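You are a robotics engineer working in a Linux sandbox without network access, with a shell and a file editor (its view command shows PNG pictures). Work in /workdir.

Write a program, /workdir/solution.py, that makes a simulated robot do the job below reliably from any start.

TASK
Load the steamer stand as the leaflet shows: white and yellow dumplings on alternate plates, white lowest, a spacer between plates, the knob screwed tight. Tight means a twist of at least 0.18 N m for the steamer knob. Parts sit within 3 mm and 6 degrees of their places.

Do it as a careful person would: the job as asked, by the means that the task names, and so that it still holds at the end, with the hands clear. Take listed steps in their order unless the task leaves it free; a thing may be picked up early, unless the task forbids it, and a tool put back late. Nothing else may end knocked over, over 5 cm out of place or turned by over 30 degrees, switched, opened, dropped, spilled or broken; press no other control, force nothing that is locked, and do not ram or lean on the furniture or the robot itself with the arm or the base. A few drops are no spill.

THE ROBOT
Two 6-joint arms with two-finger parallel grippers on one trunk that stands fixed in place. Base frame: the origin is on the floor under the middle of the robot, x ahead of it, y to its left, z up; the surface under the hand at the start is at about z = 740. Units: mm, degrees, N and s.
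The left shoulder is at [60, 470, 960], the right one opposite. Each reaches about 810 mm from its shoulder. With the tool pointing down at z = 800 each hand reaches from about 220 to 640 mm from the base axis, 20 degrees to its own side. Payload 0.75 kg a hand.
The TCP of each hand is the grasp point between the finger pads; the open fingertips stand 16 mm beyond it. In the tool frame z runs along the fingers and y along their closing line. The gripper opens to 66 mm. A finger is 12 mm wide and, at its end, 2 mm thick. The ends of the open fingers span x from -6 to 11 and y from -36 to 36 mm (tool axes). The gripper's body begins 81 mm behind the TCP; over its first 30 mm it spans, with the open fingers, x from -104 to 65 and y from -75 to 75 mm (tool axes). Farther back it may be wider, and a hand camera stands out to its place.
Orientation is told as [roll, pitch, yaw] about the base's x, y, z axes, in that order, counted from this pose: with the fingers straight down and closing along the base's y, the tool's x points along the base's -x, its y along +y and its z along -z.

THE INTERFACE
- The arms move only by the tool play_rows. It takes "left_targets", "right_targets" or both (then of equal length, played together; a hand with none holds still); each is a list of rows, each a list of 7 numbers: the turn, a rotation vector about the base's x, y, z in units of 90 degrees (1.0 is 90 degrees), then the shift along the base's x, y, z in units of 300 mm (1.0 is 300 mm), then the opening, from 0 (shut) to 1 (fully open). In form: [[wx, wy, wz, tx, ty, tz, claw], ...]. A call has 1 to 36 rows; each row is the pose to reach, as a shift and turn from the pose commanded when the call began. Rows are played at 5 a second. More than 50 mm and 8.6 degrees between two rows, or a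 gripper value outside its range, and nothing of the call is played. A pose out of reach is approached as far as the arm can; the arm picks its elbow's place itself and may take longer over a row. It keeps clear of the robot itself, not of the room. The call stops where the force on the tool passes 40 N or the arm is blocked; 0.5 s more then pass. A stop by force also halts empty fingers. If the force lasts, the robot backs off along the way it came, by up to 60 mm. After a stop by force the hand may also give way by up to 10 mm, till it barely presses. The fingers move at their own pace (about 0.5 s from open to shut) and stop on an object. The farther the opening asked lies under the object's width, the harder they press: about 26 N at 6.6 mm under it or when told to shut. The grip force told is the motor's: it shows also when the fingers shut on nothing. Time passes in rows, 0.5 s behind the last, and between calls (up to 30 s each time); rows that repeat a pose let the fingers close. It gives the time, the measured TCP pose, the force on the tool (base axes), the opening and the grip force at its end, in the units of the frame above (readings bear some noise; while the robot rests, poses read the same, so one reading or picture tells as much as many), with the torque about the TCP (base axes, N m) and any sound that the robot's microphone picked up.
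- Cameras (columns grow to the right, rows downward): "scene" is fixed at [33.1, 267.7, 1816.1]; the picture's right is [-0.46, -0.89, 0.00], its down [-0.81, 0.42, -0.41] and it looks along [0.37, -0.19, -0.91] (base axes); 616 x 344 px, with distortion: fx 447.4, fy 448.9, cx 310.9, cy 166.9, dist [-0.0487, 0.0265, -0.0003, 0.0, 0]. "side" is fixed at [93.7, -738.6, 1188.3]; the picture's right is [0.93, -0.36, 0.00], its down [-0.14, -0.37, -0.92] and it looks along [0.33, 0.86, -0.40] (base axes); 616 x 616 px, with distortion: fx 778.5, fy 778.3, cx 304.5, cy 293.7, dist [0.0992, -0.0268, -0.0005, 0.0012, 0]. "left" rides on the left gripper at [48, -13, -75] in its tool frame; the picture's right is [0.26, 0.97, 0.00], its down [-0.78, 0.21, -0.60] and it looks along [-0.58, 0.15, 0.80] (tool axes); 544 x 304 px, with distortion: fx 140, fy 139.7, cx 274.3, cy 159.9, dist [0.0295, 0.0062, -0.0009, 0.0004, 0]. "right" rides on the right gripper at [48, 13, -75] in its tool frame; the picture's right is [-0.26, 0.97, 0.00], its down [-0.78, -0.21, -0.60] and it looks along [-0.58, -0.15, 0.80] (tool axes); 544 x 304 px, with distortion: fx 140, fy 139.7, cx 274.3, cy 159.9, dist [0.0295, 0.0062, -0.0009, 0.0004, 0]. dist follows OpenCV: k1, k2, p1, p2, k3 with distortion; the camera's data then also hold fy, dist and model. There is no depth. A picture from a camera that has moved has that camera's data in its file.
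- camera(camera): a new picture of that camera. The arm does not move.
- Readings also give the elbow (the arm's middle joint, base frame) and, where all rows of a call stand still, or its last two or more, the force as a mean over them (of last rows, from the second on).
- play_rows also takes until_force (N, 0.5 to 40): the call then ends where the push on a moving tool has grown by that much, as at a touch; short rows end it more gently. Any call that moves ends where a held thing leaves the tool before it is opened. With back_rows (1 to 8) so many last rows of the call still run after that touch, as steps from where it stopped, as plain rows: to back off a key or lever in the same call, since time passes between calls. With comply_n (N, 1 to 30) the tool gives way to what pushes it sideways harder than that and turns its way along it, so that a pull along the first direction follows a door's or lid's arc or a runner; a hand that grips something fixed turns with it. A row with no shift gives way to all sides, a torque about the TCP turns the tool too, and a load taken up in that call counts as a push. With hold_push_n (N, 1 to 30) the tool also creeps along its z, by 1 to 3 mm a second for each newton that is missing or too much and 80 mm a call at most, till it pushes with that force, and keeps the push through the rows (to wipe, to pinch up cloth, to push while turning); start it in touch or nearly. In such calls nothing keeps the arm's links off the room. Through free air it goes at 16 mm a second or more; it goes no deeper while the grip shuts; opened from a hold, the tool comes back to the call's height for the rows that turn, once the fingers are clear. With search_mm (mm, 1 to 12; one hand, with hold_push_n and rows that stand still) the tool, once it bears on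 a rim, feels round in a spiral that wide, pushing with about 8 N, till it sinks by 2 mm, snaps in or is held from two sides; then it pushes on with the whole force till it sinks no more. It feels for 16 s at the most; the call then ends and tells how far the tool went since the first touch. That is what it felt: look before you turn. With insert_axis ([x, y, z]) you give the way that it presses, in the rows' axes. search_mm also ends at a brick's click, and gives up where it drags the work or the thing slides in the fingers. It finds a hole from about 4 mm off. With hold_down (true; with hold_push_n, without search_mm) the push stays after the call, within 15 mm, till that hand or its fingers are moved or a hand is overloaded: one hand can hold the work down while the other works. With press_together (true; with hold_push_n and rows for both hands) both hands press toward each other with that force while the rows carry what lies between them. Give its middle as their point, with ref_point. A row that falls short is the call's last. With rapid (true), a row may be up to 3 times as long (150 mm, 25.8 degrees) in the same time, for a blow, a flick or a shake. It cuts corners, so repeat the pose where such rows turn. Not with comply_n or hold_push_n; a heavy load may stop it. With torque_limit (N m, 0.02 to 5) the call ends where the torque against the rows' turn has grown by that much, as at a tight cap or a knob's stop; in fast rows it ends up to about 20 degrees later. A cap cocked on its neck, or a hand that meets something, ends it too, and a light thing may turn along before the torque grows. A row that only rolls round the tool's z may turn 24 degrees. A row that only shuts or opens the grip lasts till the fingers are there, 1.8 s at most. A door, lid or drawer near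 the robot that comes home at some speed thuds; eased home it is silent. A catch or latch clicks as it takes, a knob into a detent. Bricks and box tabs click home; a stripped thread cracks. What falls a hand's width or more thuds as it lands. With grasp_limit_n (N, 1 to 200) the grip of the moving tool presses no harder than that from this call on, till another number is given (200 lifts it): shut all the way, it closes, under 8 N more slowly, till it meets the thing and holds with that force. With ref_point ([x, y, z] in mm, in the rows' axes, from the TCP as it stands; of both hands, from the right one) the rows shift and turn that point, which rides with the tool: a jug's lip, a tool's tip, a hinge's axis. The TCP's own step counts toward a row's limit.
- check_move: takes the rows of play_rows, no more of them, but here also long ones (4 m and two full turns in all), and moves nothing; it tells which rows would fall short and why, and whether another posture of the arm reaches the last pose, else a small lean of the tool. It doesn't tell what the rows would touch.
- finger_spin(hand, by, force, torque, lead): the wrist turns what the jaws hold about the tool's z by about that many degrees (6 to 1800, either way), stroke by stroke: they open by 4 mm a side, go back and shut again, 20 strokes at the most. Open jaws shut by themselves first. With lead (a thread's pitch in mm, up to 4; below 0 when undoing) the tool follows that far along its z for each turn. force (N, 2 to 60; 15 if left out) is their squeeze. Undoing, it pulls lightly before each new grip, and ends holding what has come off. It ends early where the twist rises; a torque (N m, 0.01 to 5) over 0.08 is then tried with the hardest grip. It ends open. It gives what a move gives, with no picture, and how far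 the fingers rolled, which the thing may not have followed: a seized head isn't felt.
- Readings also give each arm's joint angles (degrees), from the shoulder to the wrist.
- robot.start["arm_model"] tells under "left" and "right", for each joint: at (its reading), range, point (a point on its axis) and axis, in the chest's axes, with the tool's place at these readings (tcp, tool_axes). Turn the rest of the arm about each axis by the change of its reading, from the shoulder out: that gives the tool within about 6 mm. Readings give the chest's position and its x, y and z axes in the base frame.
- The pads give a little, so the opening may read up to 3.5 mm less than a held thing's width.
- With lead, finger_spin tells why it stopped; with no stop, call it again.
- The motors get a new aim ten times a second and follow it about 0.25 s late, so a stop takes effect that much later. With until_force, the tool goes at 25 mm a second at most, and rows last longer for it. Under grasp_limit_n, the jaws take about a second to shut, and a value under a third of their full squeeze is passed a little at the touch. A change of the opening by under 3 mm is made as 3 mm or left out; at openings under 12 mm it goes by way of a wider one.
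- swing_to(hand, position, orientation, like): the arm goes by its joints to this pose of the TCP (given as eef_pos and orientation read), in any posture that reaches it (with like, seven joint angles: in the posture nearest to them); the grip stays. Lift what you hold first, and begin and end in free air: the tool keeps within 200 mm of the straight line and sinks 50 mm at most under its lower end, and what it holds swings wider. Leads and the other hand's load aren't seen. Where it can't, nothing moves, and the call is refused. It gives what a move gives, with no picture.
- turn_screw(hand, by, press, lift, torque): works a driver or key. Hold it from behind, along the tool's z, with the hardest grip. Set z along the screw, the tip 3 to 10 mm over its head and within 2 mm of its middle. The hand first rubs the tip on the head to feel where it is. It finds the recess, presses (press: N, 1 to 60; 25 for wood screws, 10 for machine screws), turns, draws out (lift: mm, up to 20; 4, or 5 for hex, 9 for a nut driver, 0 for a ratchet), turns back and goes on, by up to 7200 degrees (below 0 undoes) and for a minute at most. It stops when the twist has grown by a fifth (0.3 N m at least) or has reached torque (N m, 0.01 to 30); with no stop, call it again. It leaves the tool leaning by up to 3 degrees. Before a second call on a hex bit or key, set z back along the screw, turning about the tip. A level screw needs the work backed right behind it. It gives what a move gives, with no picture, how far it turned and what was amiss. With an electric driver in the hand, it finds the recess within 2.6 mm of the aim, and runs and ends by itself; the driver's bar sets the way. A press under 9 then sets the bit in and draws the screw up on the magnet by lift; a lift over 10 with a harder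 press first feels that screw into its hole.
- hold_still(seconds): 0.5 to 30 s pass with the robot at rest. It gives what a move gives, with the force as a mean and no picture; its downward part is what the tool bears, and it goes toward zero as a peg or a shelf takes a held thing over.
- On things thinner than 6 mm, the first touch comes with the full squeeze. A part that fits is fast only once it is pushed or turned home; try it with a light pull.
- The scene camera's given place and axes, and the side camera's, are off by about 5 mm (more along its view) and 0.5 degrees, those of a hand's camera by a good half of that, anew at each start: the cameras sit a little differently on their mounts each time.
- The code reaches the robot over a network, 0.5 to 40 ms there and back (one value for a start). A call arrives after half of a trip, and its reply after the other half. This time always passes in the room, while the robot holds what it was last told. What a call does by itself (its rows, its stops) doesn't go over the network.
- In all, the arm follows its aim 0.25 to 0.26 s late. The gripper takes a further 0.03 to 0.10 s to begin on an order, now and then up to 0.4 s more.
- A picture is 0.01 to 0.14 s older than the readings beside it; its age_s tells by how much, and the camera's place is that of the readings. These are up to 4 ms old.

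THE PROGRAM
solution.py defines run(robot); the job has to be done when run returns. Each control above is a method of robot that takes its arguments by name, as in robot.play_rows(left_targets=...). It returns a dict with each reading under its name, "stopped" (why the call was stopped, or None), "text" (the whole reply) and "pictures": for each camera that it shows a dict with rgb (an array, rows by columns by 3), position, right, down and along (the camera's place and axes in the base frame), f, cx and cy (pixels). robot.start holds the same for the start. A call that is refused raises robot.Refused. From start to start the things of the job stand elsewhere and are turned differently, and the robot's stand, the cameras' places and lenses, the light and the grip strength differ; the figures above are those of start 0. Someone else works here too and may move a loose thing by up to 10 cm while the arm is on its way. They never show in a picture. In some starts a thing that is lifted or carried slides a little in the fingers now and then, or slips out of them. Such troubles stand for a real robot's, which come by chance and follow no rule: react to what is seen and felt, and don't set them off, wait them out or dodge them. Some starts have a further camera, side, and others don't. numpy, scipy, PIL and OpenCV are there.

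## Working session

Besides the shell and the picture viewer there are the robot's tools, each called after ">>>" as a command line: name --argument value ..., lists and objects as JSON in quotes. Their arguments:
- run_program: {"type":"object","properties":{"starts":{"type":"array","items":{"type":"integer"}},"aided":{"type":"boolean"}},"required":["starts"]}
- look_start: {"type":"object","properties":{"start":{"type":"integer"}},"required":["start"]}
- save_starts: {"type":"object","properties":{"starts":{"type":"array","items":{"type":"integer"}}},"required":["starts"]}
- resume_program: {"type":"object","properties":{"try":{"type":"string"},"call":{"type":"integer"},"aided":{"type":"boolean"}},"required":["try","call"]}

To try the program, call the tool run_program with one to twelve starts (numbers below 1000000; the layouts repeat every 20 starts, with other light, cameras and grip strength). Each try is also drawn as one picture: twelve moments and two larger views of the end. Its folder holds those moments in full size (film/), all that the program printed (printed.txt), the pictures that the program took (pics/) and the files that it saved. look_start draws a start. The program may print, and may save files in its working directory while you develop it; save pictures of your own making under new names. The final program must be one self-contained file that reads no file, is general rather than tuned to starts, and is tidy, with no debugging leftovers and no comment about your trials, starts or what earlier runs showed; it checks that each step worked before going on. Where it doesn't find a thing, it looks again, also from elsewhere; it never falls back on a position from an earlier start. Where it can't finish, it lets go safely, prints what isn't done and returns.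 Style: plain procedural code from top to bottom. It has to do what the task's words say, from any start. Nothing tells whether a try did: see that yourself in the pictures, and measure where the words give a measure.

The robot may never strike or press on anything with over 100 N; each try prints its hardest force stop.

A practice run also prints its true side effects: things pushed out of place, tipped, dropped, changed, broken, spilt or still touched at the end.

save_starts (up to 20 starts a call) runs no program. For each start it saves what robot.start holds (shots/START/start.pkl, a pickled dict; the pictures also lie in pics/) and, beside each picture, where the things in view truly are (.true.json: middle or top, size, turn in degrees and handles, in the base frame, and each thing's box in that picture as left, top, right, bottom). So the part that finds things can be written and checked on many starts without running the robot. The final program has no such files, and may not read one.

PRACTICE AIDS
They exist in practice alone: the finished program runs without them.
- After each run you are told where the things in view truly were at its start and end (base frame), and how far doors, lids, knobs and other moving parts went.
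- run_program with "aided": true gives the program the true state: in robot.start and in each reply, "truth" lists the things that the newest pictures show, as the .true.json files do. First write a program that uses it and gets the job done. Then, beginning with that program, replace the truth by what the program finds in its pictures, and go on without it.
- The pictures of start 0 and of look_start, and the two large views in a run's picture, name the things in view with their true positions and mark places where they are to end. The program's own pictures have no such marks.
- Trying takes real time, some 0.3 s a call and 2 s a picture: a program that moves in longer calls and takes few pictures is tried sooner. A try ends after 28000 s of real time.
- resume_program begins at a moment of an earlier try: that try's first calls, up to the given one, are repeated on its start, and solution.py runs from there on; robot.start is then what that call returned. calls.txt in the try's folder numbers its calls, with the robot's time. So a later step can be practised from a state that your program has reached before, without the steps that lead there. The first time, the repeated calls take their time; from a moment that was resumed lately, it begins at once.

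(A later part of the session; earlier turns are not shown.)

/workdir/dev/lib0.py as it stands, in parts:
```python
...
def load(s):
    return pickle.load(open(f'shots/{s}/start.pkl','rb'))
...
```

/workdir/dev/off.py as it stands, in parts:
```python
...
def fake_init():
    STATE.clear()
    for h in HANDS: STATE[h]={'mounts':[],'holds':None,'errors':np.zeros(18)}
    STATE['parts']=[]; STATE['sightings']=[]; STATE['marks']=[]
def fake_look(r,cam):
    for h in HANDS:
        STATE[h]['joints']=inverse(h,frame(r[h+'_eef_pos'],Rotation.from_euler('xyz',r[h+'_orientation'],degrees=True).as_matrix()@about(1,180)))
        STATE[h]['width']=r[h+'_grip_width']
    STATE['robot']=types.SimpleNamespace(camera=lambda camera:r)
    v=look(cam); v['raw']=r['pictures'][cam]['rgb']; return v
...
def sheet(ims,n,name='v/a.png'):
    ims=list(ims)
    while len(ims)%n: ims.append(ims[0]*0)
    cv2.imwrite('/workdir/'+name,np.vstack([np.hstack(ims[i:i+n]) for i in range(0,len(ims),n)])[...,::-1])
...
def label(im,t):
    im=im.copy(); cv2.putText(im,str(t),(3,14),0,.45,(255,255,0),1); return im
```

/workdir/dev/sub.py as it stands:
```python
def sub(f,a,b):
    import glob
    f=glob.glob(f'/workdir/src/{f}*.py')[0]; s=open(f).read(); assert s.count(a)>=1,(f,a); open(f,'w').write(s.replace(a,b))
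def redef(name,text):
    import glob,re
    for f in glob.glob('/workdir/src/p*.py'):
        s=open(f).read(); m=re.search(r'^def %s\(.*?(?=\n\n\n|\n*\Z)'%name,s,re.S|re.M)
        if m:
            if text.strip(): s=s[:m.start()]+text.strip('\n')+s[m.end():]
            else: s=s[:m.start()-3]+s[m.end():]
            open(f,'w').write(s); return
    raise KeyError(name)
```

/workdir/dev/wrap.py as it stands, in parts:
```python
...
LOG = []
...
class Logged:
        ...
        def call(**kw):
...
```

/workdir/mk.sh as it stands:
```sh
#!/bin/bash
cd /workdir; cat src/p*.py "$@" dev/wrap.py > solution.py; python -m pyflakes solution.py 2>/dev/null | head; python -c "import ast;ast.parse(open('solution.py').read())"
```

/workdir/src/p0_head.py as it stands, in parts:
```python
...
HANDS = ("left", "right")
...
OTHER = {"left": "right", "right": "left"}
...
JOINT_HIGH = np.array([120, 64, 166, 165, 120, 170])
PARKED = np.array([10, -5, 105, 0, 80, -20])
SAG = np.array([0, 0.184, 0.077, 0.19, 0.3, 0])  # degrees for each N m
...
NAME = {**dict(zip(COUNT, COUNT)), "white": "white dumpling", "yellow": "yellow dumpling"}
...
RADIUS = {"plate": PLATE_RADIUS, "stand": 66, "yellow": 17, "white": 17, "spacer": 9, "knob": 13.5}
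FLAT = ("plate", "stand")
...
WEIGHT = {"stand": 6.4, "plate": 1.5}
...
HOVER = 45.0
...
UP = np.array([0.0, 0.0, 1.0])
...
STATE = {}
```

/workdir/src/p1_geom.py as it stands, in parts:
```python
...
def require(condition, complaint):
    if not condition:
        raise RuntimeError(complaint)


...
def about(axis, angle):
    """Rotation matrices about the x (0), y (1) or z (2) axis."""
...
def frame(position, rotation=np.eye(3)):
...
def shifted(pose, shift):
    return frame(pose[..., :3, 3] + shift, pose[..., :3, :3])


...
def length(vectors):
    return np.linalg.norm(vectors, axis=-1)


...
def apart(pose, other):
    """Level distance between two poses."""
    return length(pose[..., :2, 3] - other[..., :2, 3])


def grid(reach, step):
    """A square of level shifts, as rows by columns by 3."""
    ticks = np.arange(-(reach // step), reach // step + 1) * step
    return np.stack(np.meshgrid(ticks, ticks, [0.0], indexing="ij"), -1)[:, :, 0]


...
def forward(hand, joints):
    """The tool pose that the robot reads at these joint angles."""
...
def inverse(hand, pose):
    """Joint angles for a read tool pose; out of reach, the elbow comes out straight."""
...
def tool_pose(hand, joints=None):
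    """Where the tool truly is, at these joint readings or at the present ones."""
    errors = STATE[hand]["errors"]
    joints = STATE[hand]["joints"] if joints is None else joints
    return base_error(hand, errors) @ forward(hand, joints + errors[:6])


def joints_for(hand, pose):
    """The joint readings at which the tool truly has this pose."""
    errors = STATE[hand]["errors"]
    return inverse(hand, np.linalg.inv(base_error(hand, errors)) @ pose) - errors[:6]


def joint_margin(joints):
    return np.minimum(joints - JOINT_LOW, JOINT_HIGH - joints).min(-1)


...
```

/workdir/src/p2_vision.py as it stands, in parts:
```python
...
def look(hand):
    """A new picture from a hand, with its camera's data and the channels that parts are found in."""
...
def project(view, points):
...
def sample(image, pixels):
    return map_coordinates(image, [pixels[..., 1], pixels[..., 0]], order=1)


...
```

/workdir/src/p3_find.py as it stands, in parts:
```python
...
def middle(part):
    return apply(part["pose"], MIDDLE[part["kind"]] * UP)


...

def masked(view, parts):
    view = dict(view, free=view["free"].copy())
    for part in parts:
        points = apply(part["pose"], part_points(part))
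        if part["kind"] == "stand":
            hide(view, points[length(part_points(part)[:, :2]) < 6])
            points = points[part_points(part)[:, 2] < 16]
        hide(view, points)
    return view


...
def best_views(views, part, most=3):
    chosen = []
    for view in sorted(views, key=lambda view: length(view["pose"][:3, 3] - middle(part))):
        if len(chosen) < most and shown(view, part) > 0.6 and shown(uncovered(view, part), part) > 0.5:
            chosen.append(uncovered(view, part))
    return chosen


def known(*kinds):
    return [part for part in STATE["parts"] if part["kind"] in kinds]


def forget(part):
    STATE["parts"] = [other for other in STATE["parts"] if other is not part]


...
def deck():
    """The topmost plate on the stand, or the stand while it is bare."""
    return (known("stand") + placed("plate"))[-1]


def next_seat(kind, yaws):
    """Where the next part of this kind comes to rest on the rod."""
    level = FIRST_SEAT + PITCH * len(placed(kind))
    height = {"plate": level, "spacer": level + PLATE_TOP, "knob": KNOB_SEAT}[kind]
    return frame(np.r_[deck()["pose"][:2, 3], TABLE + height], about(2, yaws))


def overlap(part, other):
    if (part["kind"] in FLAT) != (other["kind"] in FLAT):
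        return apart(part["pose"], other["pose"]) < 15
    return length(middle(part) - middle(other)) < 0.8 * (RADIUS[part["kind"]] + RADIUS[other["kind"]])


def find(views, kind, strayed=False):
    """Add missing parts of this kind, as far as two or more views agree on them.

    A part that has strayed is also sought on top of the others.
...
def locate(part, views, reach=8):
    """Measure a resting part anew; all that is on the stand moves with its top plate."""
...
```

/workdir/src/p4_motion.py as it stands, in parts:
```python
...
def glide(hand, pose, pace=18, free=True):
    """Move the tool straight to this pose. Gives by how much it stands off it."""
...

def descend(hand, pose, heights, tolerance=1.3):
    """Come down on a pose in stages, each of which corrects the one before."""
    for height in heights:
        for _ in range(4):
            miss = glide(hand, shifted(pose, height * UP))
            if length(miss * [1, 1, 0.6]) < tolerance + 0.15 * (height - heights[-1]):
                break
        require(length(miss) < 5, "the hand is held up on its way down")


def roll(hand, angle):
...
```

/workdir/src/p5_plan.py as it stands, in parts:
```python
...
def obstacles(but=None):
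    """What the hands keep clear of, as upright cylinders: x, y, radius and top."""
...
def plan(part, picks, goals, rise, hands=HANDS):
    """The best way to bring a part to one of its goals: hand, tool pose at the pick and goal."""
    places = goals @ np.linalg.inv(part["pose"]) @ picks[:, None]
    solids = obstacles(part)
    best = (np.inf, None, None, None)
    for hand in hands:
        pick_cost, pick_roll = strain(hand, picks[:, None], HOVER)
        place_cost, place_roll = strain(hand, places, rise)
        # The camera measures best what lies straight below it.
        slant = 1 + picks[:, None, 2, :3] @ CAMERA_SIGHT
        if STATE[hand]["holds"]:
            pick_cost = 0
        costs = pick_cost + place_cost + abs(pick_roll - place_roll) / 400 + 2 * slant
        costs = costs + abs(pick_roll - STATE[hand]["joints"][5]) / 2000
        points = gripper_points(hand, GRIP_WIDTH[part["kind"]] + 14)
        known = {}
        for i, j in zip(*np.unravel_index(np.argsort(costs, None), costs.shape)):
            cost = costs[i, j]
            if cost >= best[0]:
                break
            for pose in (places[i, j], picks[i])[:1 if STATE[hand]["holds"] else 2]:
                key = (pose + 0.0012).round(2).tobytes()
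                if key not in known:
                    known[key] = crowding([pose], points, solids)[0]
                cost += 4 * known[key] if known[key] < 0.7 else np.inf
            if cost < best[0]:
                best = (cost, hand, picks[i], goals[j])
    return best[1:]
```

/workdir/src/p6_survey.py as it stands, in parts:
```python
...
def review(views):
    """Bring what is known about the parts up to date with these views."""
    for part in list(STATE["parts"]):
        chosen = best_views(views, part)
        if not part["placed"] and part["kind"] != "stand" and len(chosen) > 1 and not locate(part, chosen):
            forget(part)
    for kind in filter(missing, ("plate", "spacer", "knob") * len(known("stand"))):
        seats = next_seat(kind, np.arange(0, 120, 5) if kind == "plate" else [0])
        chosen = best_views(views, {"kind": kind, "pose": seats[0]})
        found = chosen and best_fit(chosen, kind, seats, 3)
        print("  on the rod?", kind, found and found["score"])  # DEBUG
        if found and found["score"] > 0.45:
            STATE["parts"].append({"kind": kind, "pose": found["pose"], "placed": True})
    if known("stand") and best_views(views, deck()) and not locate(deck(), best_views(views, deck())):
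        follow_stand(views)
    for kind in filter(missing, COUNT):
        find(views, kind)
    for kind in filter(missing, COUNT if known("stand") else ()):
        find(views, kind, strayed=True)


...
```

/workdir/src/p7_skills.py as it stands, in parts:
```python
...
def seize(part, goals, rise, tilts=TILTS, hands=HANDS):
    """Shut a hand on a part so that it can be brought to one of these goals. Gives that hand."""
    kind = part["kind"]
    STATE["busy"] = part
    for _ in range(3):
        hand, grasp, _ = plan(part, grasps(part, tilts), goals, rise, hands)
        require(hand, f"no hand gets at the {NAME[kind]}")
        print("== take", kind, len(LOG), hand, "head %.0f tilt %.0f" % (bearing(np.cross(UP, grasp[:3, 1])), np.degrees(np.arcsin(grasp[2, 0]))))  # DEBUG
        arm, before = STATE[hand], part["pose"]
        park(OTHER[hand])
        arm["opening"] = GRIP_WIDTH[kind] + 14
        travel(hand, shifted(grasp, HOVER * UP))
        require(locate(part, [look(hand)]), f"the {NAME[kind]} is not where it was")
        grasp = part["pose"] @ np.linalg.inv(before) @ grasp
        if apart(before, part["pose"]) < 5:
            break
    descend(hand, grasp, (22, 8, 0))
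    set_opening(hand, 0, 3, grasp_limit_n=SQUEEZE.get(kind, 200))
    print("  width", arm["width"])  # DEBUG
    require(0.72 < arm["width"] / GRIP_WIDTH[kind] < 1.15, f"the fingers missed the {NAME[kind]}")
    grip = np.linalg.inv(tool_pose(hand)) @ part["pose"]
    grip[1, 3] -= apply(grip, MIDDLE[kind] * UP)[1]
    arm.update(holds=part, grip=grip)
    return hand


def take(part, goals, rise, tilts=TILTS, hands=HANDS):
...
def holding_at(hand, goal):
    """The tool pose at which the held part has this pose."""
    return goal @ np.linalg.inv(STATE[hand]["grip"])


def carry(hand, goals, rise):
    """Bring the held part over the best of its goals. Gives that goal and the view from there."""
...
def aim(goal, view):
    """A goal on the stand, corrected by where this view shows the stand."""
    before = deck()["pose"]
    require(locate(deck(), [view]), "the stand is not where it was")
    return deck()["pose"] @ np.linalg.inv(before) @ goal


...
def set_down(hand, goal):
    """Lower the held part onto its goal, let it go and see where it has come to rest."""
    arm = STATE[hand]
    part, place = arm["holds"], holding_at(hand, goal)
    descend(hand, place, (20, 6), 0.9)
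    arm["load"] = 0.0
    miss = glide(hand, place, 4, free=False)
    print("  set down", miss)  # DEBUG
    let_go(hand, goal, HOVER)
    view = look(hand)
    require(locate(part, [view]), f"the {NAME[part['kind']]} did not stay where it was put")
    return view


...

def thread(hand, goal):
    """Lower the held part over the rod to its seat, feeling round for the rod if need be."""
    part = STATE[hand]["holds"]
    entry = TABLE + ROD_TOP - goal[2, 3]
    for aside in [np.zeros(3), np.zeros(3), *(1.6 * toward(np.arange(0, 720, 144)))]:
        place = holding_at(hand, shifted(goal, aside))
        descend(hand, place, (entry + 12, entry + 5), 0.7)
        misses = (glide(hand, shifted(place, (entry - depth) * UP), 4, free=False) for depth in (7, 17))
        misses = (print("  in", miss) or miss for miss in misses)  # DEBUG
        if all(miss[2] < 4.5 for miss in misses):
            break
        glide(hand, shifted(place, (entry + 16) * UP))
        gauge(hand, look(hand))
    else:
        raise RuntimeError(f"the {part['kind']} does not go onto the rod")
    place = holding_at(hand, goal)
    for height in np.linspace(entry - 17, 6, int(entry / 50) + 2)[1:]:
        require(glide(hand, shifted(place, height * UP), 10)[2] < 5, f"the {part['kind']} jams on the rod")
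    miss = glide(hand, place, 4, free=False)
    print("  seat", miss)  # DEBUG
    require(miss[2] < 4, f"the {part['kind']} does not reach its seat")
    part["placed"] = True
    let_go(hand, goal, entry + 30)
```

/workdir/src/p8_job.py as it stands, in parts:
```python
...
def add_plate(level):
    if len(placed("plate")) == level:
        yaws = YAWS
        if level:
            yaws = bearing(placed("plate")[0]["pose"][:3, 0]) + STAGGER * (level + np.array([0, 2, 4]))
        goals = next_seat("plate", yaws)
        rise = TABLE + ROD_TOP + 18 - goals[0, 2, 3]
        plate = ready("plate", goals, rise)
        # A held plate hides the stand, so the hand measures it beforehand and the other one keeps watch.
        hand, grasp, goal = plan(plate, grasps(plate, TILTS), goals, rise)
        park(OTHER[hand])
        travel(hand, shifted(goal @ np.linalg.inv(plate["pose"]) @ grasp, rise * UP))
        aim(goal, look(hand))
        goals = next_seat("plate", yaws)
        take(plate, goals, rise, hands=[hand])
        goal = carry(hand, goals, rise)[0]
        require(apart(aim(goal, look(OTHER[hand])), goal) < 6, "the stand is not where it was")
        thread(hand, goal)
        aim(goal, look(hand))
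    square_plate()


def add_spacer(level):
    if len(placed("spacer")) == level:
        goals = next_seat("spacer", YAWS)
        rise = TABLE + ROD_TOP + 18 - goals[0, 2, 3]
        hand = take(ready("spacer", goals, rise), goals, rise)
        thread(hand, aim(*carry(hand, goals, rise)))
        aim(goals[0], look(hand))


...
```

```bash
cd /workdir && cat > dev/lg.py <<'E'
"""print a range of a log: run first last"""
import sys; sys.path.insert(0,'dev')
exec(open('dev/off.py').read())
run,a,b=sys.argv[1],int(sys.argv[2]),int(sys.argv[3])
L=pickle.load(open(f'runs/{run}/log.pkl','rb')); fake_init()
np.set_printoptions(precision=1)
for i in range(a,b+1):
    n,kw,r,st=L[i]
    if n=='camera': print(i,'camera',kw['camera']); continue
    h='left' if 'left_targets' in kw else 'right'
    STATE[h]['errors']=st[h]['errors']
    q=inverse(h,frame(r[h+'_eef_pos'],Rotation.from_euler('xyz',r[h+'_orientation'],degrees=True).as_matrix()@about(1,180)))
    T=tool_pose(h,q); rows=np.array(kw[h+'_targets'])
    print(i,h[0],len(rows),'cmd',rows[-1,3:6]*300,'T',T[:3,3],'q',q.round(0).astype(int),'F',np.array(r[h+'_contact_force']).round(0).astype(int),'w',r[h+'_grip_width'],'STOP'*bool(r['stopped']),r.get('sound') or '')
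E
cat > dev/pv.py <<'E'
"""show logged pictures with known parts: run:call[:half] ..."""
import sys; sys.path.insert(0,'dev')
exec(open('dev/off.py').read())
ims=[]; cache={}
for a in sys.argv[1:]:
    run,c,*rest=a.split(':')
    if run not in cache: cache[run]=pickle.load(open(f'runs/{run}/log.pkl','rb'))
    L=cache[run]
    for c in map(int,c.split(',')):
        n,kw,r,st=L[c]; last=next(l[2] for l in L[c::-1] if 'left_eef_pos' in l[2])
        fake_init(); [STATE[h].update(errors=st[h]['errors']) for h in HANDS]
        v=fake_look({**last,**r},kw['camera'])
        im=(255*(v['raw']/255.)**.75).astype(np.uint8)
        ims.append(label(im,f'{run} {c} {kw["camera"]}'))
sheet(ims,2)
E
python3 dev/lg.py 017_start21 75 97; python3 dev/pv.py 017_start20:66,67 017_start21:82,140
```

```text
75 l 3 cmd [  1.9   0.7 -24.5] T [457.9  19.5 915.6] q [  53   36   69  -17   48 -138] F [ 1 -2  5] w 22.4  
76 l 3 cmd [  0.6   1.3 -13.1] T [459.2  19.8 903.4] q [  53   37   70  -18   47 -136] F [ 2 -4  5] w 22.4  
77 l 3 cmd [-0.5  0.5 -8.1] T [458.6  21.2 896. ] q [  53   37   71  -18   45 -136] F [ 2 -4  6] w 22.4  
78 l 3 cmd [0. 0. 0.] T [458.5  21.7 894.3] q [  53   37   71  -18   45 -136] F [ 3 -4  6] w 7.5  
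79 l 5 cmd [ 1.2 -1.4 91.7] T [458.2  23.4 913.9] q [  53   37   67  -16   51 -139] F [ 18 -22 -19] w 7.4  
80 camera left
81 l 6 cmd [-49.5 -76.8  -9.5] T [412.2 -50.9 959.6] q [  61   42   50  -18   62 -133] F [-12  26 -11] w 7.4  
82 camera left
83 l 5 cmd [  0.4  -2.2 -46.2] T [413.2 -56.  920.5] q [  61   45   51  -19   58 -132] F [ 2 -3  0] w 7.4  
84 l 3 cmd [ 2.1  3.  21.2] T [413.3 -54.8 920.6] q [  61   45   51  -19   59 -131] F [  7 -12  -7] w 7.4  
85 l 3 cmd [ -0.2   1.3 -43.3] T [410.3 -50.9 896.6] q [  61   45   55  -19   55 -131] F [ 4 -5  0] w 7.4  
86 l 3 cmd [ 3.4 -3.3  9.7] T [413.7 -53.1 900.2] q [  61   46   53  -19   56 -130] F [-13  25  -8] w 7.4  
87 l 3 cmd [-1.4 -0.3 35.6] T [414.2 -54.2 900.2] q [  61   46   53  -19   56 -130] F [ 18 -34  -8] w 7.4  
88 l 3 cmd [-1.5  1.3  0.6] T [412.4 -54.  898.1] q [  61   46   54  -19   56 -130] F [ 2 -4 -2] w 7.4 STOP 
89 l 7 cmd [-0.8  3.2 63.5] T [410.1 -50.4 951.3] q [  61   45   44  -17   68 -135] F [ -8  16 -10] w 7.4  
90 l 3 cmd [ 6.1  8.3 17.7] T [411.4 -47.7 919. ] q [  61   46   49  -15   63 -139] F [-14  25  -8] w 7.4 STOP 
91 l 6 cmd [-0.4  1.8 36.9] T [410.3 -44.8 956.4] q [  60   46   42  -14   71 -142] F [-16  27 -13] w 7.5  
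92 l 3 cmd [12.8 15.8 17.8] T [414.3 -40.5 919.8] q [  60   45   49  -14   64 -143] F [-14  23  -9] w 7.5 STOP 
93 l 6 cmd [-0.4  1.8 36.3] T [413.  -39.1 953.8] q [  60   46   41  -13   73 -146] F [-17  27 -12] w 7.5  
94 l 3 cmd [10.4 20.8 19. ] T [415.7 -33.4 913. ] q [  59   46   49  -13   65 -146] F [-13  23  -8] w 4.2 STOP 
95 l 2 cmd [ -1.    1.4 -13.2] T [416.6 -33.7 913.8] q [  59   46   49  -13   66 -146] F [-11  21  -1] w 16.2  
96 l 6 cmd [ 0.1  0.9 48.2] T [416.4 -33.  957.8] q [  59   48   37  -12   77 -149] F [-15  26  -7] w 16.2  
97 l 36 cmd [-2.2 17.1 22.3] T [407.6 -22.2 952.7] q [ 49  36  62  21  57 111] F [ 16 -18   2] w 65.8  
```

View /workdir/v/a.png

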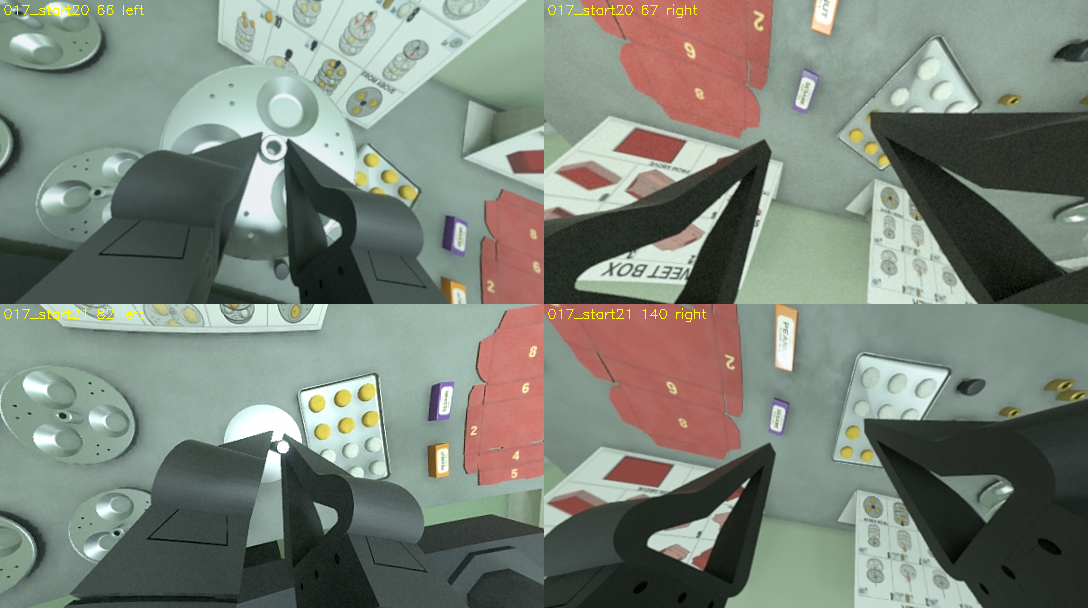

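```bash
cd /workdir && cat > dev/e2.py <<'E'
import sys; sys.path.insert(0,'dev')
exec(open('dev/off.py').read())
for f in sorted(glob.glob('runs/017*/log.pkl')+glob.glob('runs/015*/log.pkl')):
    L=pickle.load(open(f,'rb')); D=[]
    for n,kw,r,st in L:
        if n!='play_rows': continue
        h='left' if 'left_targets' in kw else 'right'
        q=inverse(h,frame(r[h+'_eef_pos'],Rotation.from_euler('xyz',r[h+'_orientation'],degrees=True).as_matrix()@about(1,180)))
        D.append((q[2],length(np.array(r[h+'_contact_force'])),st[h].get('load',0)))
    D=np.array(D); D=D[D[:,2]<3]
    print(f[5:-8],' '.join('%d:%s'%(a,'%.0f'%D[(D[:,0]>=a)&(D[:,0]<a+10),1].max(initial=0)) for a in range(20,110,10)))
E
python3 dev/e2.py; grep -n "== take\|stand spot\|held up" runs/017_start2[134]/trace.txt | cut -c1-120 | head -40;  python3 dev/lg.py 017_start21 136 139
```

```text
015_start1 20:0 30:30 40:0 50:0 60:20 70:21 80:9 90:15 100:16
015_start10 20:0 30:33 40:25 50:18 60:0 70:21 80:18 90:15 100:16
015_start11 20:22 30:27 40:0 50:4 60:0 70:20 80:16 90:16 100:14
015_start17 20:29 30:30 40:29 50:0 60:20 70:20 80:14 90:18 100:16
015_start2 20:4 30:27 40:10 50:24 60:0 70:21 80:19 90:14 100:15
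015_start4 20:30 30:29 40:23 50:0 60:0 70:20 80:17 90:16 100:15
015_start6 20:25 30:21 40:0 50:21 60:0 70:20 80:17 90:15 100:13
015_start9 20:0 30:28 40:0 50:0 60:18 70:19 80:15 90:14 100:16
017_start20 20:0 30:27 40:0 50:0 60:20 70:19 80:14 90:17 100:16
017_start21 20:25 30:31 40:24 50:22 60:24 70:20 80:18 90:16 100:18
017_start23 20:9 30:29 40:29 50:0 60:22 70:20 80:17 90:16 100:18
017_start24 20:28 30:31 40:14 50:22 60:23 70:20 80:19 90:19 100:15
runs/017_start21/trace.txt:10:stand spot [418.77 -56.04 740.  ] [463.77  18.96 745.49]
runs/017_start21/trace.txt:11:== take knob 52 left head -94 tilt 47
runs/017_start21/trace.txt:18:== take stand 71 left head -20 tilt 30
runs/017_start21/trace.txt:43:stand spot [416.85 -58.03 740.  ] [411.85 -23.03 745.49]
runs/017_start21/trace.txt:44:== take stand 107 right head 10 tilt 20
runs/017_start21/trace.txt:52:== take plate 128 left head -140 tilt 47
runs/017_start21/trace.txt:72:== take plate 166 left head -130 tilt 47
runs/017_start21/trace.txt:92:== take plate 201 left head -130 tilt 47
runs/017_start21/trace.txt:112:== take plate 236 left head -130 tilt 47
runs/017_start21/trace.txt:132:== take plate 273 left head -130 tilt 47
runs/017_start21/trace.txt:152:== take plate 310 left head -130 tilt 47
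runs/017_start23/trace.txt:9:stand spot [398.71 -62.11 740.  ] [398.71 -62.11 745.82]
runs/017_start23/trace.txt:11:== take plate 54 left head -140 tilt 47
runs/017_start23/trace.txt:31:== take plate 90 left head -120 tilt 47
runs/017_start23/trace.txt:49:== take plate 129 left head -140 tilt 47
runs/017_start23/trace.txt:71:== take plate 167 left head -110 tilt 47
runs/017_start23/trace.txt:73:Mishap: the hand is held up on its way down.
runs/017_start23/trace.txt:84:== take plate 183 left head -110 tilt 47
runs/017_start23/trace.txt:105:== take plate 221 left head -140 tilt 47
runs/017_start24/trace.txt:9:stand spot [445.15 -77.44 740.  ] [450.15 -57.44 745.9 ]
runs/017_start24/trace.txt:10:== take stand 52 right head 10 tilt 20
runs/017_start24/trace.txt:18:== take plate 75 left head 20 tilt 47
runs/017_start24/trace.txt:33:== take plate 110 left head 10 tilt 47
runs/017_start24/trace.txt:48:== take plate 147 left head 10 tilt 47
runs/017_start24/trace.txt:63:== take plate 184 left head 10 tilt 47
runs/017_start24/trace.txt:78:== take plate 220 left head -80 tilt 47
runs/017_start24/trace.txt:93:== take plate 260 left head 10 tilt 47
136 l 8 cmd [ -4.1   1.  156. ] T [305.9 223.3 964.8] q [ 22  12 105  44  86  51] F [ -1   0 -10] w 17.9  
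137 l 12 cmd [ 107.8 -272.7    5.5] T [418.3 -51.3 963.7] q [ 44  38  62  48  51 110] F [-15  15  -3] w 17.9  
138 l 3 cmd [-2.7  0.8 -9. ] T [417.6 -53.1 961.2] q [ 45  39  63  49  50 109] F [ 2 -2  4] w 17.9  
139 camera left
```

```bash
cd /workdir && cat > /tmp/t.py <<'E'
exec(open('dev/off.py').read())
for h in HANDS:
  for r in (-110,-20,70):
    q=np.array([10,-5,105,0,80,r]); T=forward(h,q); print(h,r,T[:3,3],-T[:3,0])
E
python3 /tmp/t.py; sed -n 68,84p runs/017_start23/trace.txt | cut -c1-150; python3 dev/lg.py 017_start23 166 174; grep -h "set down" runs/017*/trace.txt
```

```text
left -110 [ 383.75  412.91 1012.29] [-0.5  -0.87  0.  ]
left -20 [ 383.75  412.91 1012.29] [ 0.87 -0.5   0.  ]
left 70 [ 383.75  412.91 1012.29] [0.5  0.87 0.  ]
right -110 [ 383.75 -412.91 1012.29] [-0.5   0.87  0.  ]
right -20 [ 383.75 -412.91 1012.29] [0.87 0.5  0.  ]
right 70 [ 383.75 -412.91 1012.29] [ 0.5  -0.87  0.  ]
  find white (655,336,756)0.45 (182,179,756)0.30 (182,222,756)0.20
  find white (368,72,745)0.93 (368,72,746)0.93 (368,72,746)0.93 (368,72,747)0.89 (331,137,746)0.88 (330,137,746)0.88 (331,137,747)0.86 (405,137,745)0.
  locate 166 left stand [398.93 -62.48 739.84] [ 0.09 -1.  ] yaw 0.0 score 0.57 share 0.72
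== take plate 167 left head -110 tilt 47
  locate 168 left plate [368.35 115.33 740.09] [ 0.11 -0.08] yaw 150.2 score 0.92 share 0.97
Mishap: the hand is held up on its way down.
  locate 180 left plate [496.23 222.77 740.25] [-0.08 -0.09] yaw 24.8 score 0.80 share 0.87
  locate 180 left plate [368.21 115.31 740.14] [-0.15 -0.02] yaw 150.2 score 0.93 share 0.97
  locate 180 right yellow [ 490.24 -200.51  743.54] [-0.04  0.29] yaw 0.0 score 0.54 share 0.65
  locate 180 left knob [286.1  -46.43 739.96] [-0.25  0.06] yaw -0.0 score 0.86 share 0.92
  locate 180 left spacer [264.9   92.06 739.79] [-0.22  0.03] yaw 0.0 score 0.78 share 0.72
  locate 180 left spacer [259.74  23.41 739.96] [-0.37 -0.06] yaw 0.0 score 0.72 share 0.65
  locate 180 left spacer [302.41  32.48 739.62] [-0.22 -0.22] yaw -58.4 score 0.68 share 0.72
  locate 180 left white [368.39  73.1  732.73] [-0.2  0.1] yaw 0.0 score 0.89 share 0.81
  locate 180 left stand [398.68 -61.52 739.4 ] [-0.25  0.96] yaw 0.0 score 0.68 share 0.76
  locate 182 left stand [398.68 -61.92 739.82] [ 0.  -0.4] yaw 0.0 score 0.55 share 0.73
== take plate 183 left head -110 tilt 47
166 camera left
167 l 9 cmd [ -28.1  177.  -132.4] T [374.9 119.8 821.1] q [ 30  34 103  63  54  54] F [ 9 -6 -4] w 32.1  
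168 camera left
169 l 3 cmd [ -6.9   5.4 -45.8] T [369.5 123.6 786.2] q [ 30  38 104  65  52  50] F [ 3 -2  3] w 32.1  
170 l 13 cmd [  2.5  -0.5 205.3] T [368.4 125.  973.4] q [30 16 97 50 67 78] F [-2  0 -8] w 32.1  
171 l 17 cmd [ 10.7 289.3  30.8] T [ 381.6  410.2 1015.1] q [ 10  -5 105   0  81 -20] F [10 -2  1] w 65.9  
172 r 19 cmd [-30.2 533.4 -48.2] T [351.5 113.2 957.3] q [ 58  50  35  19  69 146] F [-14 -20  -4] w 65.9  
173 camera right
174 r 19 cmd [  28.  -534.7   48.6] T [ 377.1 -415.7 1012.3] q [ 10  -5 106   0  80 -19] F [13  3  1] w 65.9  
  set down [0.78 0.11 0.49]
  set down [ 2.49 -0.3   0.39]
  set down [0.63 0.02 1.24]
  set down [ 0.3  -0.18  0.37]
  set down [0.78 0.14 0.24]
  set down [ 1.41 -0.66  0.22]
  set down [-0.14 -1.63  2.16]
  set down [ 0.38  0.1  -2.36]
  set down [ 0.24 -1.03  1.39]
  set down [ 0.32 -0.44  1.06]
  set down [-0.36 -0.38  1.1 ]
  set down [ 0.56 -1.2   1.06]
  set down [ 0.63 -0.41  0.65]
  set down [ 0.27 -1.41  0.82]
  set down [-1.07 -1.19  0.54]
  set down [ 0.78 -0.62  1.02]
  set down [0.65 0.74 0.31]
  set down [-0.11 -0.24  0.63]
  set down [ 0.02  0.03 -2.48]
  set down [ 0.62 -0.82  0.7 ]
  set down [ 1.01 -0.3   0.46]
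  set down [-1.04 -0.75  1.27]
  set down [ 0.62 -0.03  1.44]
  set down [-0.26  0.05  0.69]
  set down [ 0.31 -0.39  0.6 ]
```

```bash
cd /workdir && cat > /tmp/e.py <<'E'
import sys; sys.path.insert(0,'dev')
from sub import *
sub('p0','PARKED = np.array([10, -5, 105, 0, 80, -20])','PARKED = np.array([12, -5, 105, 0, 80, -75])')
redef('descend','''
def descend(hand, pose, heights, tolerance=1.3):
    """Come down on a pose in stages, each of which corrects the one before."""
    for height in heights:
        for _ in range(4):
            miss = length(glide(hand, shifted(pose, height * UP)) * [1, 1, 0.6]) - 0.15 * (height - heights[-1])
            if miss < tolerance:
                break
        require(miss < 4, "the hand is held up on its way down")
''')
redef('strain','''
def strain(hand, poses, rise, load):
    """What it costs a hand to come down on these poses from this height; infinite out of reach."""
    low, high = [joints_for(hand, shifted(poses, height * UP)) for height in (0, rise)]
    margin = np.minimum(joint_margin(low), joint_margin(high))
    swerve = abs(low[..., 5] - high[..., 5]) / 60
    stretch = np.maximum(75 - np.minimum(low[..., 2], high[..., 2]), 0) / 40
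    cost = np.exp(-abs(margin) / 8) + swerve + (0.5 + load) * stretch ** 2
    return np.where((margin > 0) & (swerve < 1), cost, np.inf), low[..., 5]
''')
sub('p5','''        pick_cost, pick_roll = strain(hand, picks[:, None], HOVER)
        place_cost, place_roll = strain(hand, places, rise)''','''        pick_cost, pick_roll = strain(hand, picks[:, None], HOVER, load)
        place_cost, place_roll = strain(hand, places, rise, load)''')
sub('p5','''    solids = obstacles(part)
    best''','''    solids, load = obstacles(part), WEIGHT.get(part["kind"], 0.0)
    best''')
sub('p5','known = {}','crowded = {}')
sub('p5','''not in known:
                    known[key] =''','''not in crowded:
                    crowded[key] =''')
sub('p5','4 * known[key] if known[key]','4 * crowded[key] if crowded[key]')
redef('overlap','''
def overlap(part, other):
    """Whether two parts would take up the same room."""
    small, large = sorted((part, other), key=lambda one: RADIUS[one["kind"]])
    if large["kind"] in FLAT and small["kind"] not in FLAT:
        sunk = middle(small)[2] < middle(large)[2] - 2.5
        return length((middle(small) - middle(large))[:2]) < (RADIUS[large["kind"]] - 8 if sunk else 15)
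    return length(middle(part) - middle(other)) < 0.8 * (RADIUS[part["kind"]] + RADIUS[other["kind"]])
''')
s=open('src/p3_find.py').read()
s=s.replace('\n\n\n\n\ndef masked','\n\n\ndef masked')
s+='''

def confirm(part, views):
    """Make sure that a part is where it should be; if not, it has to be sought."""
    if not locate(part, views):
        if part is not deck():
            forget(part)
        raise RuntimeError(f"the {NAME[part['kind']]} is not where it should be")


def watch_stand(before):
    """Make sure that the resting hand still sees the stand as it did in this earlier view."""
    top = deck()
    spots = grid(RADIUS[top["kind"]] + 6, 3).reshape(-1, 3)
    pixels = project(before, middle(top) + spots[length(spots) < RADIUS[top["kind"]] + 6])
    details = [sample(view["grey"] - cv2.GaussianBlur(view["grey"], (0, 0), 2.0), pixels)
               for view in (before, look(before["hand"]))]
    print("  watch %d %.2f" % (len(LOG) - 1, np.corrcoef(details)[0, 1]))  # DEBUG
    require(np.corrcoef(details)[0, 1] > 0.6, "the stand has been moved")
'''
open('src/p3_find.py','w').write(s)
sub('p6','''    for part in list(STATE["parts"]):
        chosen = best_views(views, part)
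        if not part["placed"] and part["kind"] != "stand" and len(chosen) > 1 and not locate(part, chosen):
            forget(part)
''','')
sub('p7','''        require(locate(part, [look(hand)]), f"the {NAME[kind]} is not where it was")''','''        confirm(part, [look(hand)])''')
sub('p7','''    require(locate(deck(), [view]), "the stand is not where it was")''','''    confirm(deck(), [view])''')
sub('p7','''    require(locate(part, [view]), f"the {NAME[part['kind']]} did not stay where it was put")''','''    confirm(part, [view])''')
sub('p7','def thread(hand, goal):','def thread(hand, goal, watch):')
sub('p7','''        descend(hand, place, (entry + 12, entry + 5), 0.7)
''','''        descend(hand, place, (entry + 12, entry + 5), 0.7)
        watch_stand(watch)
''')
sub('p7','''    place = holding_at(hand, goal)
    for height in np.linspace''','''    watch_stand(watch)
    place = holding_at(hand, goal)
    for height in np.linspace''')
sub('p8','''        goals = next_seat("plate", yaws)
        take(plate, goals, rise, hands=[hand])
        goal = carry(hand, goals, rise)[0]
        require(apart(aim(goal, look(OTHER[hand])), goal) < 6, "the stand is not where it was")
        thread(hand, goal)
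''','''        goals, watch = next_seat("plate", yaws), look(OTHER[hand])
        take(plate, goals, rise, hands=[hand])
        goal = carry(hand, goals, rise)[0]
        thread(hand, goal, watch)
''')
sub('p8','thread(hand, aim(*carry(hand, goals, rise)))','thread(hand, aim(*carry(hand, goals, rise)), look(OTHER[hand]))')
E
python3 /tmp/e.py && ./mk.sh
```

```text
(no output)
```

>>> run_program --starts '[20,21,23,24]'

```text
start 20: the program ran to its end; ended at 533 s after 287 calls; force stops 0; side effects: none; picture: runs/018_start20/film.png
truly, at the start (base frame, mm): steamer stand middle [384.0, 64.0, 826.0], turned -95.0 degrees; steamer plate middle [266.0, 275.0, 754.0], turned -90.0 degrees; white dumpling middle [351.0, -130.0, 759.0], turned 5.0 degrees; white dumpling middle [330.0, -186.0, 759.0], turned 31.0 degrees; white dumpling middle [308.0, -239.0, 759.0], turned -72.0 degrees; brass spacer middle [286.0, 122.0, 750.0], turned -115.0 degrees; steamer plate middle [457.0, 266.0, 754.0], turned -60.0 degrees; yellow dumpling middle [457.0, -170.0, 759.0], turned -18.0 degrees; yellow dumpling middle [437.0, -223.0, 759.0], turned -177.0 degrees; yellow dumpling middle [417.0, -279.0, 759.0], turned 103.0 degrees; brass spacer middle [272.0, 78.0, 750.0], turned -75.0 degrees; steamer plate middle [258.0, 474.0, 754.0], turned -40.0 degrees; white dumpling middle [404.0, -151.0, 759.0], turned -142.0 degrees; white dumpling middle [383.0, -203.0, 759.0], turned -8.0 degrees; white dumpling middle [363.0, -257.0, 759.0], turned 32.0 degrees; brass spacer middle [308.0, -52.0, 750.0], turned -90.0 degrees
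truly, at the end (base frame, mm): steamer stand middle [384.0, 64.0, 826.0], turned -95.0 degrees; steamer plate middle [266.0, 275.0, 754.0], turned -90.0 degrees; white dumpling middle [351.0, -130.0, 759.0], turned 5.0 degrees; white dumpling middle [330.0, -186.0, 759.0], turned 31.0 degrees; white dumpling middle [308.0, -239.0, 759.0], turned -72.0 degrees; brass spacer middle [286.0, 122.0, 750.0], turned -115.0 degrees; steamer plate middle [454.0, 252.0, 754.0], turned -60.0 degrees; yellow dumpling middle [457.0, -170.0, 759.0], turned -18.0 degrees; yellow dumpling middle [437.0, -223.0, 759.0], turned -177.0 degrees; yellow dumpling middle [417.0, -279.0, 759.0], turned 103.0 degrees; brass spacer middle [272.0, 78.0, 750.0], turned -75.0 degrees; steamer plate middle [258.0, 474.0, 754.0], turned -40.0 degrees; white dumpling middle [404.0, -151.0, 759.0], turned -142.0 degrees; white dumpling middle [383.0, -203.0, 759.0], turned -8.0 degrees; white dumpling middle [363.0, -257.0, 759.0], turned 32.0 degrees; brass spacer middle [308.0, -52.0, 750.0], turned -90.0 degrees
Mishap: the stand has been moved.
Mishap: the stand has been moved.
Mishap: the stand has been moved.
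Mishap: the stand has been moved.
Mishap: the stand has been moved.
Mishap: the stand has been moved.
Not done: put on plate 1; put a spacer on plate 1; put a white dumpling on plate 1; put a white dumpling on pl
calls 288 pics 93 cpu 94

start 21: the program ran to its end; ended at 827 s after 346 calls; force stops 0; side effects: none; picture: runs/018_start21/film.png
truly, at the start (base frame, mm): steamer stand middle [471.0, 15.0, 826.0], turned -74.0 degrees; steamer plate middle [308.0, 213.0, 754.0], turned -85.0 degrees; white dumpling middle [326.0, -208.0, 759.0], turned 31.0 degrees; white dumpling middle [333.0, -268.0, 759.0], turned 57.0 degrees; white dumpling middle [337.0, -324.0, 759.0], turned -45.0 degrees; brass spacer middle [324.0, -8.0, 750.0], turned -126.0 degrees; steamer plate middle [508.0, 229.0, 754.0], turned -71.0 degrees; yellow dumpling middle [438.0, -196.0, 759.0], turned 9.0 degrees; yellow dumpling middle [445.0, -252.0, 759.0], turned -150.0 degrees; yellow dumpling middle [452.0, -311.0, 759.0], turned 129.0 degrees; brass spacer middle [278.0, 60.0, 750.0], turned -67.0 degrees; steamer plate middle [316.0, 405.0, 754.0], turned -40.0 degrees; white dumpling middle [382.0, -203.0, 759.0], turned -115.0 degrees; white dumpling middle [388.0, -259.0, 759.0], turned 19.0 degrees; white dumpling middle [394.0, -316.0, 759.0], turned 59.0 degrees; brass spacer middle [269.0, 20.0, 750.0], turned -89.0 degrees
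truly, at the end (base frame, mm): steamer stand middle [435.0, -72.0, 826.0], turned -70.0 degrees; steamer plate middle [308.0, 213.0, 754.0], turned -85.0 degrees; white dumpling middle [326.0, -208.0, 759.0], turned 31.0 degrees; white dumpling middle [333.0, -268.0, 759.0], turned 57.0 degrees; white dumpling middle [337.0, -324.0, 759.0], turned -45.0 degrees; brass spacer middle [435.0, -71.0, 788.0], turned -105.0 degrees; steamer plate middle [435.0, -71.0, 763.0], turned -131.0 degrees; yellow dumpling middle [438.0, -196.0, 759.0], turned 9.0 degrees; yellow dumpling middle [445.0, -252.0, 759.0], turned -150.0 degrees; yellow dumpling middle [452.0, -311.0, 759.0], turned 129.0 degrees; brass spacer middle [278.0, 60.0, 750.0], turned -67.0 degrees; steamer plate middle [316.0, 405.0, 754.0], turned -40.0 degrees; white dumpling middle [307.0, -131.0, 755.0], turned -105.0 degrees; white dumpling middle [388.0, -259.0, 759.0], turned 19.0 degrees; white dumpling middle [394.0, -316.0, 759.0], turned 59.0 degrees; brass spacer middle [269.0, 20.0, 750.0], turned -89.0 degrees
Mishap: no hand gets at the white dumpling.
Mishap: no hand gets at the white dumpling.
Mishap: no hand gets at the white dumpling.
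Mishap: no hand gets at the white dumpling.
Mishap: no hand gets at the white dumpling.
Mishap: no hand gets at the white dumpling.
Not done: put a white dumpling on plate 1; put a white dumpling on plate 1; put a white dumpling on plate 1; c
calls 347 pics 95 cpu 318

start 23: the program ran to its end; ended at 770 s after 339 calls; force stops 0; side effects: none; picture: runs/018_start23/film.png
truly, at the start (base frame, mm): steamer stand middle [459.0, 15.0, 826.0], turned -108.0 degrees; steamer plate middle [298.0, 212.0, 754.0], turned -95.0 degrees; white dumpling middle [381.0, -208.0, 759.0], turned 30.0 degrees; white dumpling middle [386.0, -268.0, 759.0], turned 56.0 degrees; white dumpling middle [390.0, -325.0, 759.0], turned -46.0 degrees; brass spacer middle [267.0, 94.0, 750.0], turned -78.0 degrees; steamer plate middle [498.0, 225.0, 754.0], turned -65.0 degrees; yellow dumpling middle [494.0, -199.0, 759.0], turned 8.0 degrees; yellow dumpling middle [499.0, -255.0, 759.0], turned -152.0 degrees; yellow dumpling middle [505.0, -314.0, 759.0], turned 128.0 degrees; brass spacer middle [305.0, 35.0, 750.0], turned -87.0 degrees; steamer plate middle [308.0, 422.0, 754.0], turned -37.0 degrees; white dumpling middle [438.0, -204.0, 759.0], turned -117.0 degrees; white dumpling middle [442.0, -260.0, 759.0], turned 18.0 degrees; white dumpling middle [446.0, -318.0, 759.0], turned 57.0 degrees; brass spacer middle [262.0, 25.0, 750.0], turned -99.0 degrees
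truly, at the end (base frame, mm): steamer stand middle [399.0, -61.0, 826.0], turned -115.0 degrees; steamer plate middle [399.0, -60.0, 763.0], turned -180.0 degrees; white dumpling middle [381.0, -208.0, 759.0], turned 30.0 degrees; white dumpling middle [386.0, -268.0, 759.0], turned 56.0 degrees; white dumpling middle [390.0, -325.0, 759.0], turned -46.0 degrees; brass spacer middle [267.0, 94.0, 750.0], turned -78.0 degrees; steamer plate middle [498.0, 225.0, 754.0], turned -65.0 degrees; yellow dumpling middle [494.0, -199.0, 759.0], turned 8.0 degrees; yellow dumpling middle [499.0, -255.0, 759.0], turned -152.0 degrees; yellow dumpling middle [505.0, -314.0, 759.0], turned 128.0 degrees; brass spacer middle [400.0, -61.0, 788.0], turned -62.0 degrees; steamer plate middle [308.0, 422.0, 754.0], turned -37.0 degrees; white dumpling middle [320.0, -152.0, 755.0], turned -96.0 degrees; white dumpling middle [442.0, -260.0, 759.0], turned 18.0 degrees; white dumpling middle [446.0, -318.0, 759.0], turned 57.0 degrees; brass spacer middle [262.0, 25.0, 750.0], turned -99.0 degrees
Mishap: no hand gets at the white dumpling.
Mishap: no hand gets at the white dumpling.
Mishap: no hand gets at the white dumpling.
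Mishap: no hand gets at the white dumpling.
Mishap: no hand gets at the white dumpling.
Mishap: no hand gets at the white dumpling.
Not done: put a white dumpling on plate 1; put a white dumpling on plate 1; put a white dumpling on plate 1; c
calls 340 pics 97 cpu 280

start 24: the program ran to its end; ended at 1053 s after 565 calls; force stops 0; side effects: none; picture: runs/018_start24/film.png
truly, at the start (base frame, mm): steamer stand middle [448.0, -59.0, 826.0], turned -116.0 degrees; steamer plate middle [316.0, 175.0, 754.0], turned -90.0 degrees; white dumpling middle [341.0, -274.0, 759.0], turned 29.0 degrees; white dumpling middle [345.0, -334.0, 759.0], turned 55.0 degrees; white dumpling middle [348.0, -391.0, 759.0], turned -47.0 degrees; brass spacer middle [264.0, 66.0, 750.0], turned -61.0 degrees; steamer plate middle [527.0, 185.0, 754.0], turned -82.0 degrees; yellow dumpling middle [453.0, -266.0, 759.0], turned 7.0 degrees; yellow dumpling middle [458.0, -322.0, 759.0], turned -152.0 degrees; yellow dumpling middle [463.0, -381.0, 759.0], turned 127.0 degrees; brass spacer middle [254.0, 2.0, 750.0], turned -88.0 degrees; steamer plate middle [316.0, 355.0, 754.0], turned -40.0 degrees; white dumpling middle [397.0, -271.0, 759.0], turned -117.0 degrees; white dumpling middle [401.0, -327.0, 759.0], turned 17.0 degrees; white dumpling middle [405.0, -384.0, 759.0], turned 57.0 degrees; brass spacer middle [236.0, -40.0, 750.0], turned -65.0 degrees
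truly, at the end (base frame, mm): steamer stand middle [435.0, -71.0, 826.0], turned -116.0 degrees; steamer plate middle [435.0, -71.0, 763.0], turned -90.0 degrees; white dumpling middle [341.0, -274.0, 759.0], turned 29.0 degrees; white dumpling middle [345.0, -334.0, 759.0], turned 55.0 degrees; white dumpling middle [348.0, -391.0, 759.0], turned -47.0 degrees; brass spacer middle [264.0, 66.0, 750.0], turned -61.0 degrees; steamer plate middle [527.0, 185.0, 754.0], turned -82.0 degrees; yellow dumpling middle [453.0, -266.0, 759.0], turned 7.0 degrees; yellow dumpling middle [458.0, -322.0, 759.0], turned -152.0 degrees; yellow dumpling middle [463.0, -381.0, 759.0], turned 127.0 degrees; brass spacer middle [435.0, -71.0, 788.0], turned -56.0 degrees; steamer plate middle [316.0, 355.0, 754.0], turned -40.0 degrees; white dumpling middle [273.0, -91.0, 755.0], turned -90.0 degrees; white dumpling middle [401.0, -327.0, 759.0], turned 17.0 degrees; white dumpling middle [405.0, -384.0, 759.0], turned 57.0 degrees; brass spacer middle [236.0, -40.0, 750.0], turned -65.0 degrees
Mishap: the stand has been moved.
Mishap: no hand gets at the white dumpling.
Mishap: no hand gets at the white dumpling.
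Mishap: no hand gets at the white dumpling.
Mishap: no hand gets at the white dumpling.
Mishap: no hand gets at the white dumpling.
Mishap: no hand gets at the white dumpling.
Not done: put a white dumpling on plate 1; put a white dumpling on plate 1; put a white dumpling on plate 1; c
calls 566 pics 159 cpu 225
```

```bash
cd /workdir; for s in 20 21 23 24; do echo -- $s; grep -h "watch\| in \|seat\|== take\|Mishap" runs/018_start$s/trace.txt | head -22 | tr '\n' ';' | cut -c1-900; echo; done; sed -n '/take white/,$p' runs/018_start23/trace.txt | head -12
```

```text
-- 20
== take plate 55 left head 40 tilt 47;  watch 74 0.65;  in [ 0.77 -0.81  0.26];  in [ 1.35 -0.24 -0.03];  watch 77 0.56;Mishap: the stand has been moved.;== take plate 103 left head -100 tilt 47;  watch 116 0.54;Mishap: the stand has been moved.;== take plate 140 left head -100 tilt 47;  watch 153 0.44;Mishap: the stand has been moved.;== take plate 177 left head -100 tilt 47;  watch 193 0.52;Mishap: the stand has been moved.;== take plate 217 left head -100 tilt 47;  watch 233 0.41;Mishap: the stand has been moved.;== take plate 258 left head -100 tilt 47;  watch 274 0.53;Mishap: the stand has been moved.;

-- 21
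== take knob 52 right head -93 tilt 30;== take stand 71 right head -0 tilt 30;== take plate 93 left head 30 tilt 47;  watch 113 0.77;  in [ 1.18 -0.45  0.25];  in [ 2.7  -1.82  8.58];  watch 125 0.79;  in [-0.39  0.3  -0.33];  in [-0.37  0.67  0.61];  watch 128 0.77;  seat [-0.17 -0.06  1.52];== take spacer 137 left head -110 tilt 47;  watch 159 1.00;  in [ 1.46 -0.14  0.99];  in [ 2.31 -1.32  7.98];  watch 166 0.99;  in [ 0.43 -0.29 -0.93];  in [ 1.79 -0.82  2.7 ];  watch 169 0.98;  seat [0.91 0.03 1.11];== take white 177 right head -60 tilt 20;Mishap: no hand gets at the white dumpling.;

-- 23
== take stand 52 right head 20 tilt 20;== take plate 74 left head 70 tilt 47;  watch 93 0.82;  in [ 0.36 -0.49 -0.45];  in [ 0.7  -1.66  2.07];  watch 96 0.81;  seat [0.5  0.42 0.52];== take spacer 105 left head -120 tilt 47;  watch 123 1.00;  in [ 1.69 -1.52  7.02];  watch 132 1.00;  in [ 0.12 -1.85  7.07];  watch 141 0.99;  in [ 1.47 -0.36  6.1 ];  watch 150 0.99;  in [ 1.82 -1.22  7.15];  watch 158 0.99;  in [ 0.64 -1.49  7.1 ];  watch 164 0.99;  in [1.56 0.3  0.84];  in [1.8  0.48 2.44];  watch 167 0.99;

-- 24
== take stand 52 right head 10 tilt 30;== take plate 76 left head 60 tilt 47;  watch 94 0.64;  in [1.69 0.61 1.32];  in [ 1.04 -0.9   8.02];  watch 103 0.55;Mishap: the stand has been moved.;== take plate 128 right head 90 tilt 47;  watch 146 0.57;Mishap: the stand has been moved.;== take plate 169 left head -130 tilt 47;  watch 186 0.55;Mishap: the stand has been moved.;== take plate 213 left head -130 tilt 47;  watch 230 0.62;  in [-0.03 -0.07  0.83];  in [-0.01 -1.51  2.  ];  watch 233 0.58;Mishap: the stand has been moved.;== take plate 260 left head -130 tilt 47;  watch 275 0.61;  in [ 0.55  0.72 -0.68];

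== take white 175 right head -60 tilt 20
  locate 177 right white [ 434.81 -206.99  743.45] [-0.63  0.37] yaw -0.0 score 0.81 share 0.89
  width 28.6
  gauge 183 [ 0.58 -0.72 -1.29] [-0.03  0.02 -0.01] share 0.67 0.67 width 29.1
  gauge 185 [-0.61  0.51  0.81] [0.02 0.01 0.01] share 0.60 0.64 width 29.1
  set down [0.47 0.21 0.39]
  locate 192 right white [ 315.49 -157.08  740.02] [0.05 0.28] yaw 20.0 score 0.94 share 0.95
Mishap: no hand gets at the white dumpling.
  locate 203 right plate [396.6  -62.9  749.22] [-0.02 -0.23] yaw 30.1 score 0.78 share 0.85
== take white 204 right head -110 tilt 20
  locate 205 right white [ 316.08 -157.18  740.01] [ 0.59 -0.1 ] yaw 20.0 score 0.95 share 0.98
  width 29.5
```

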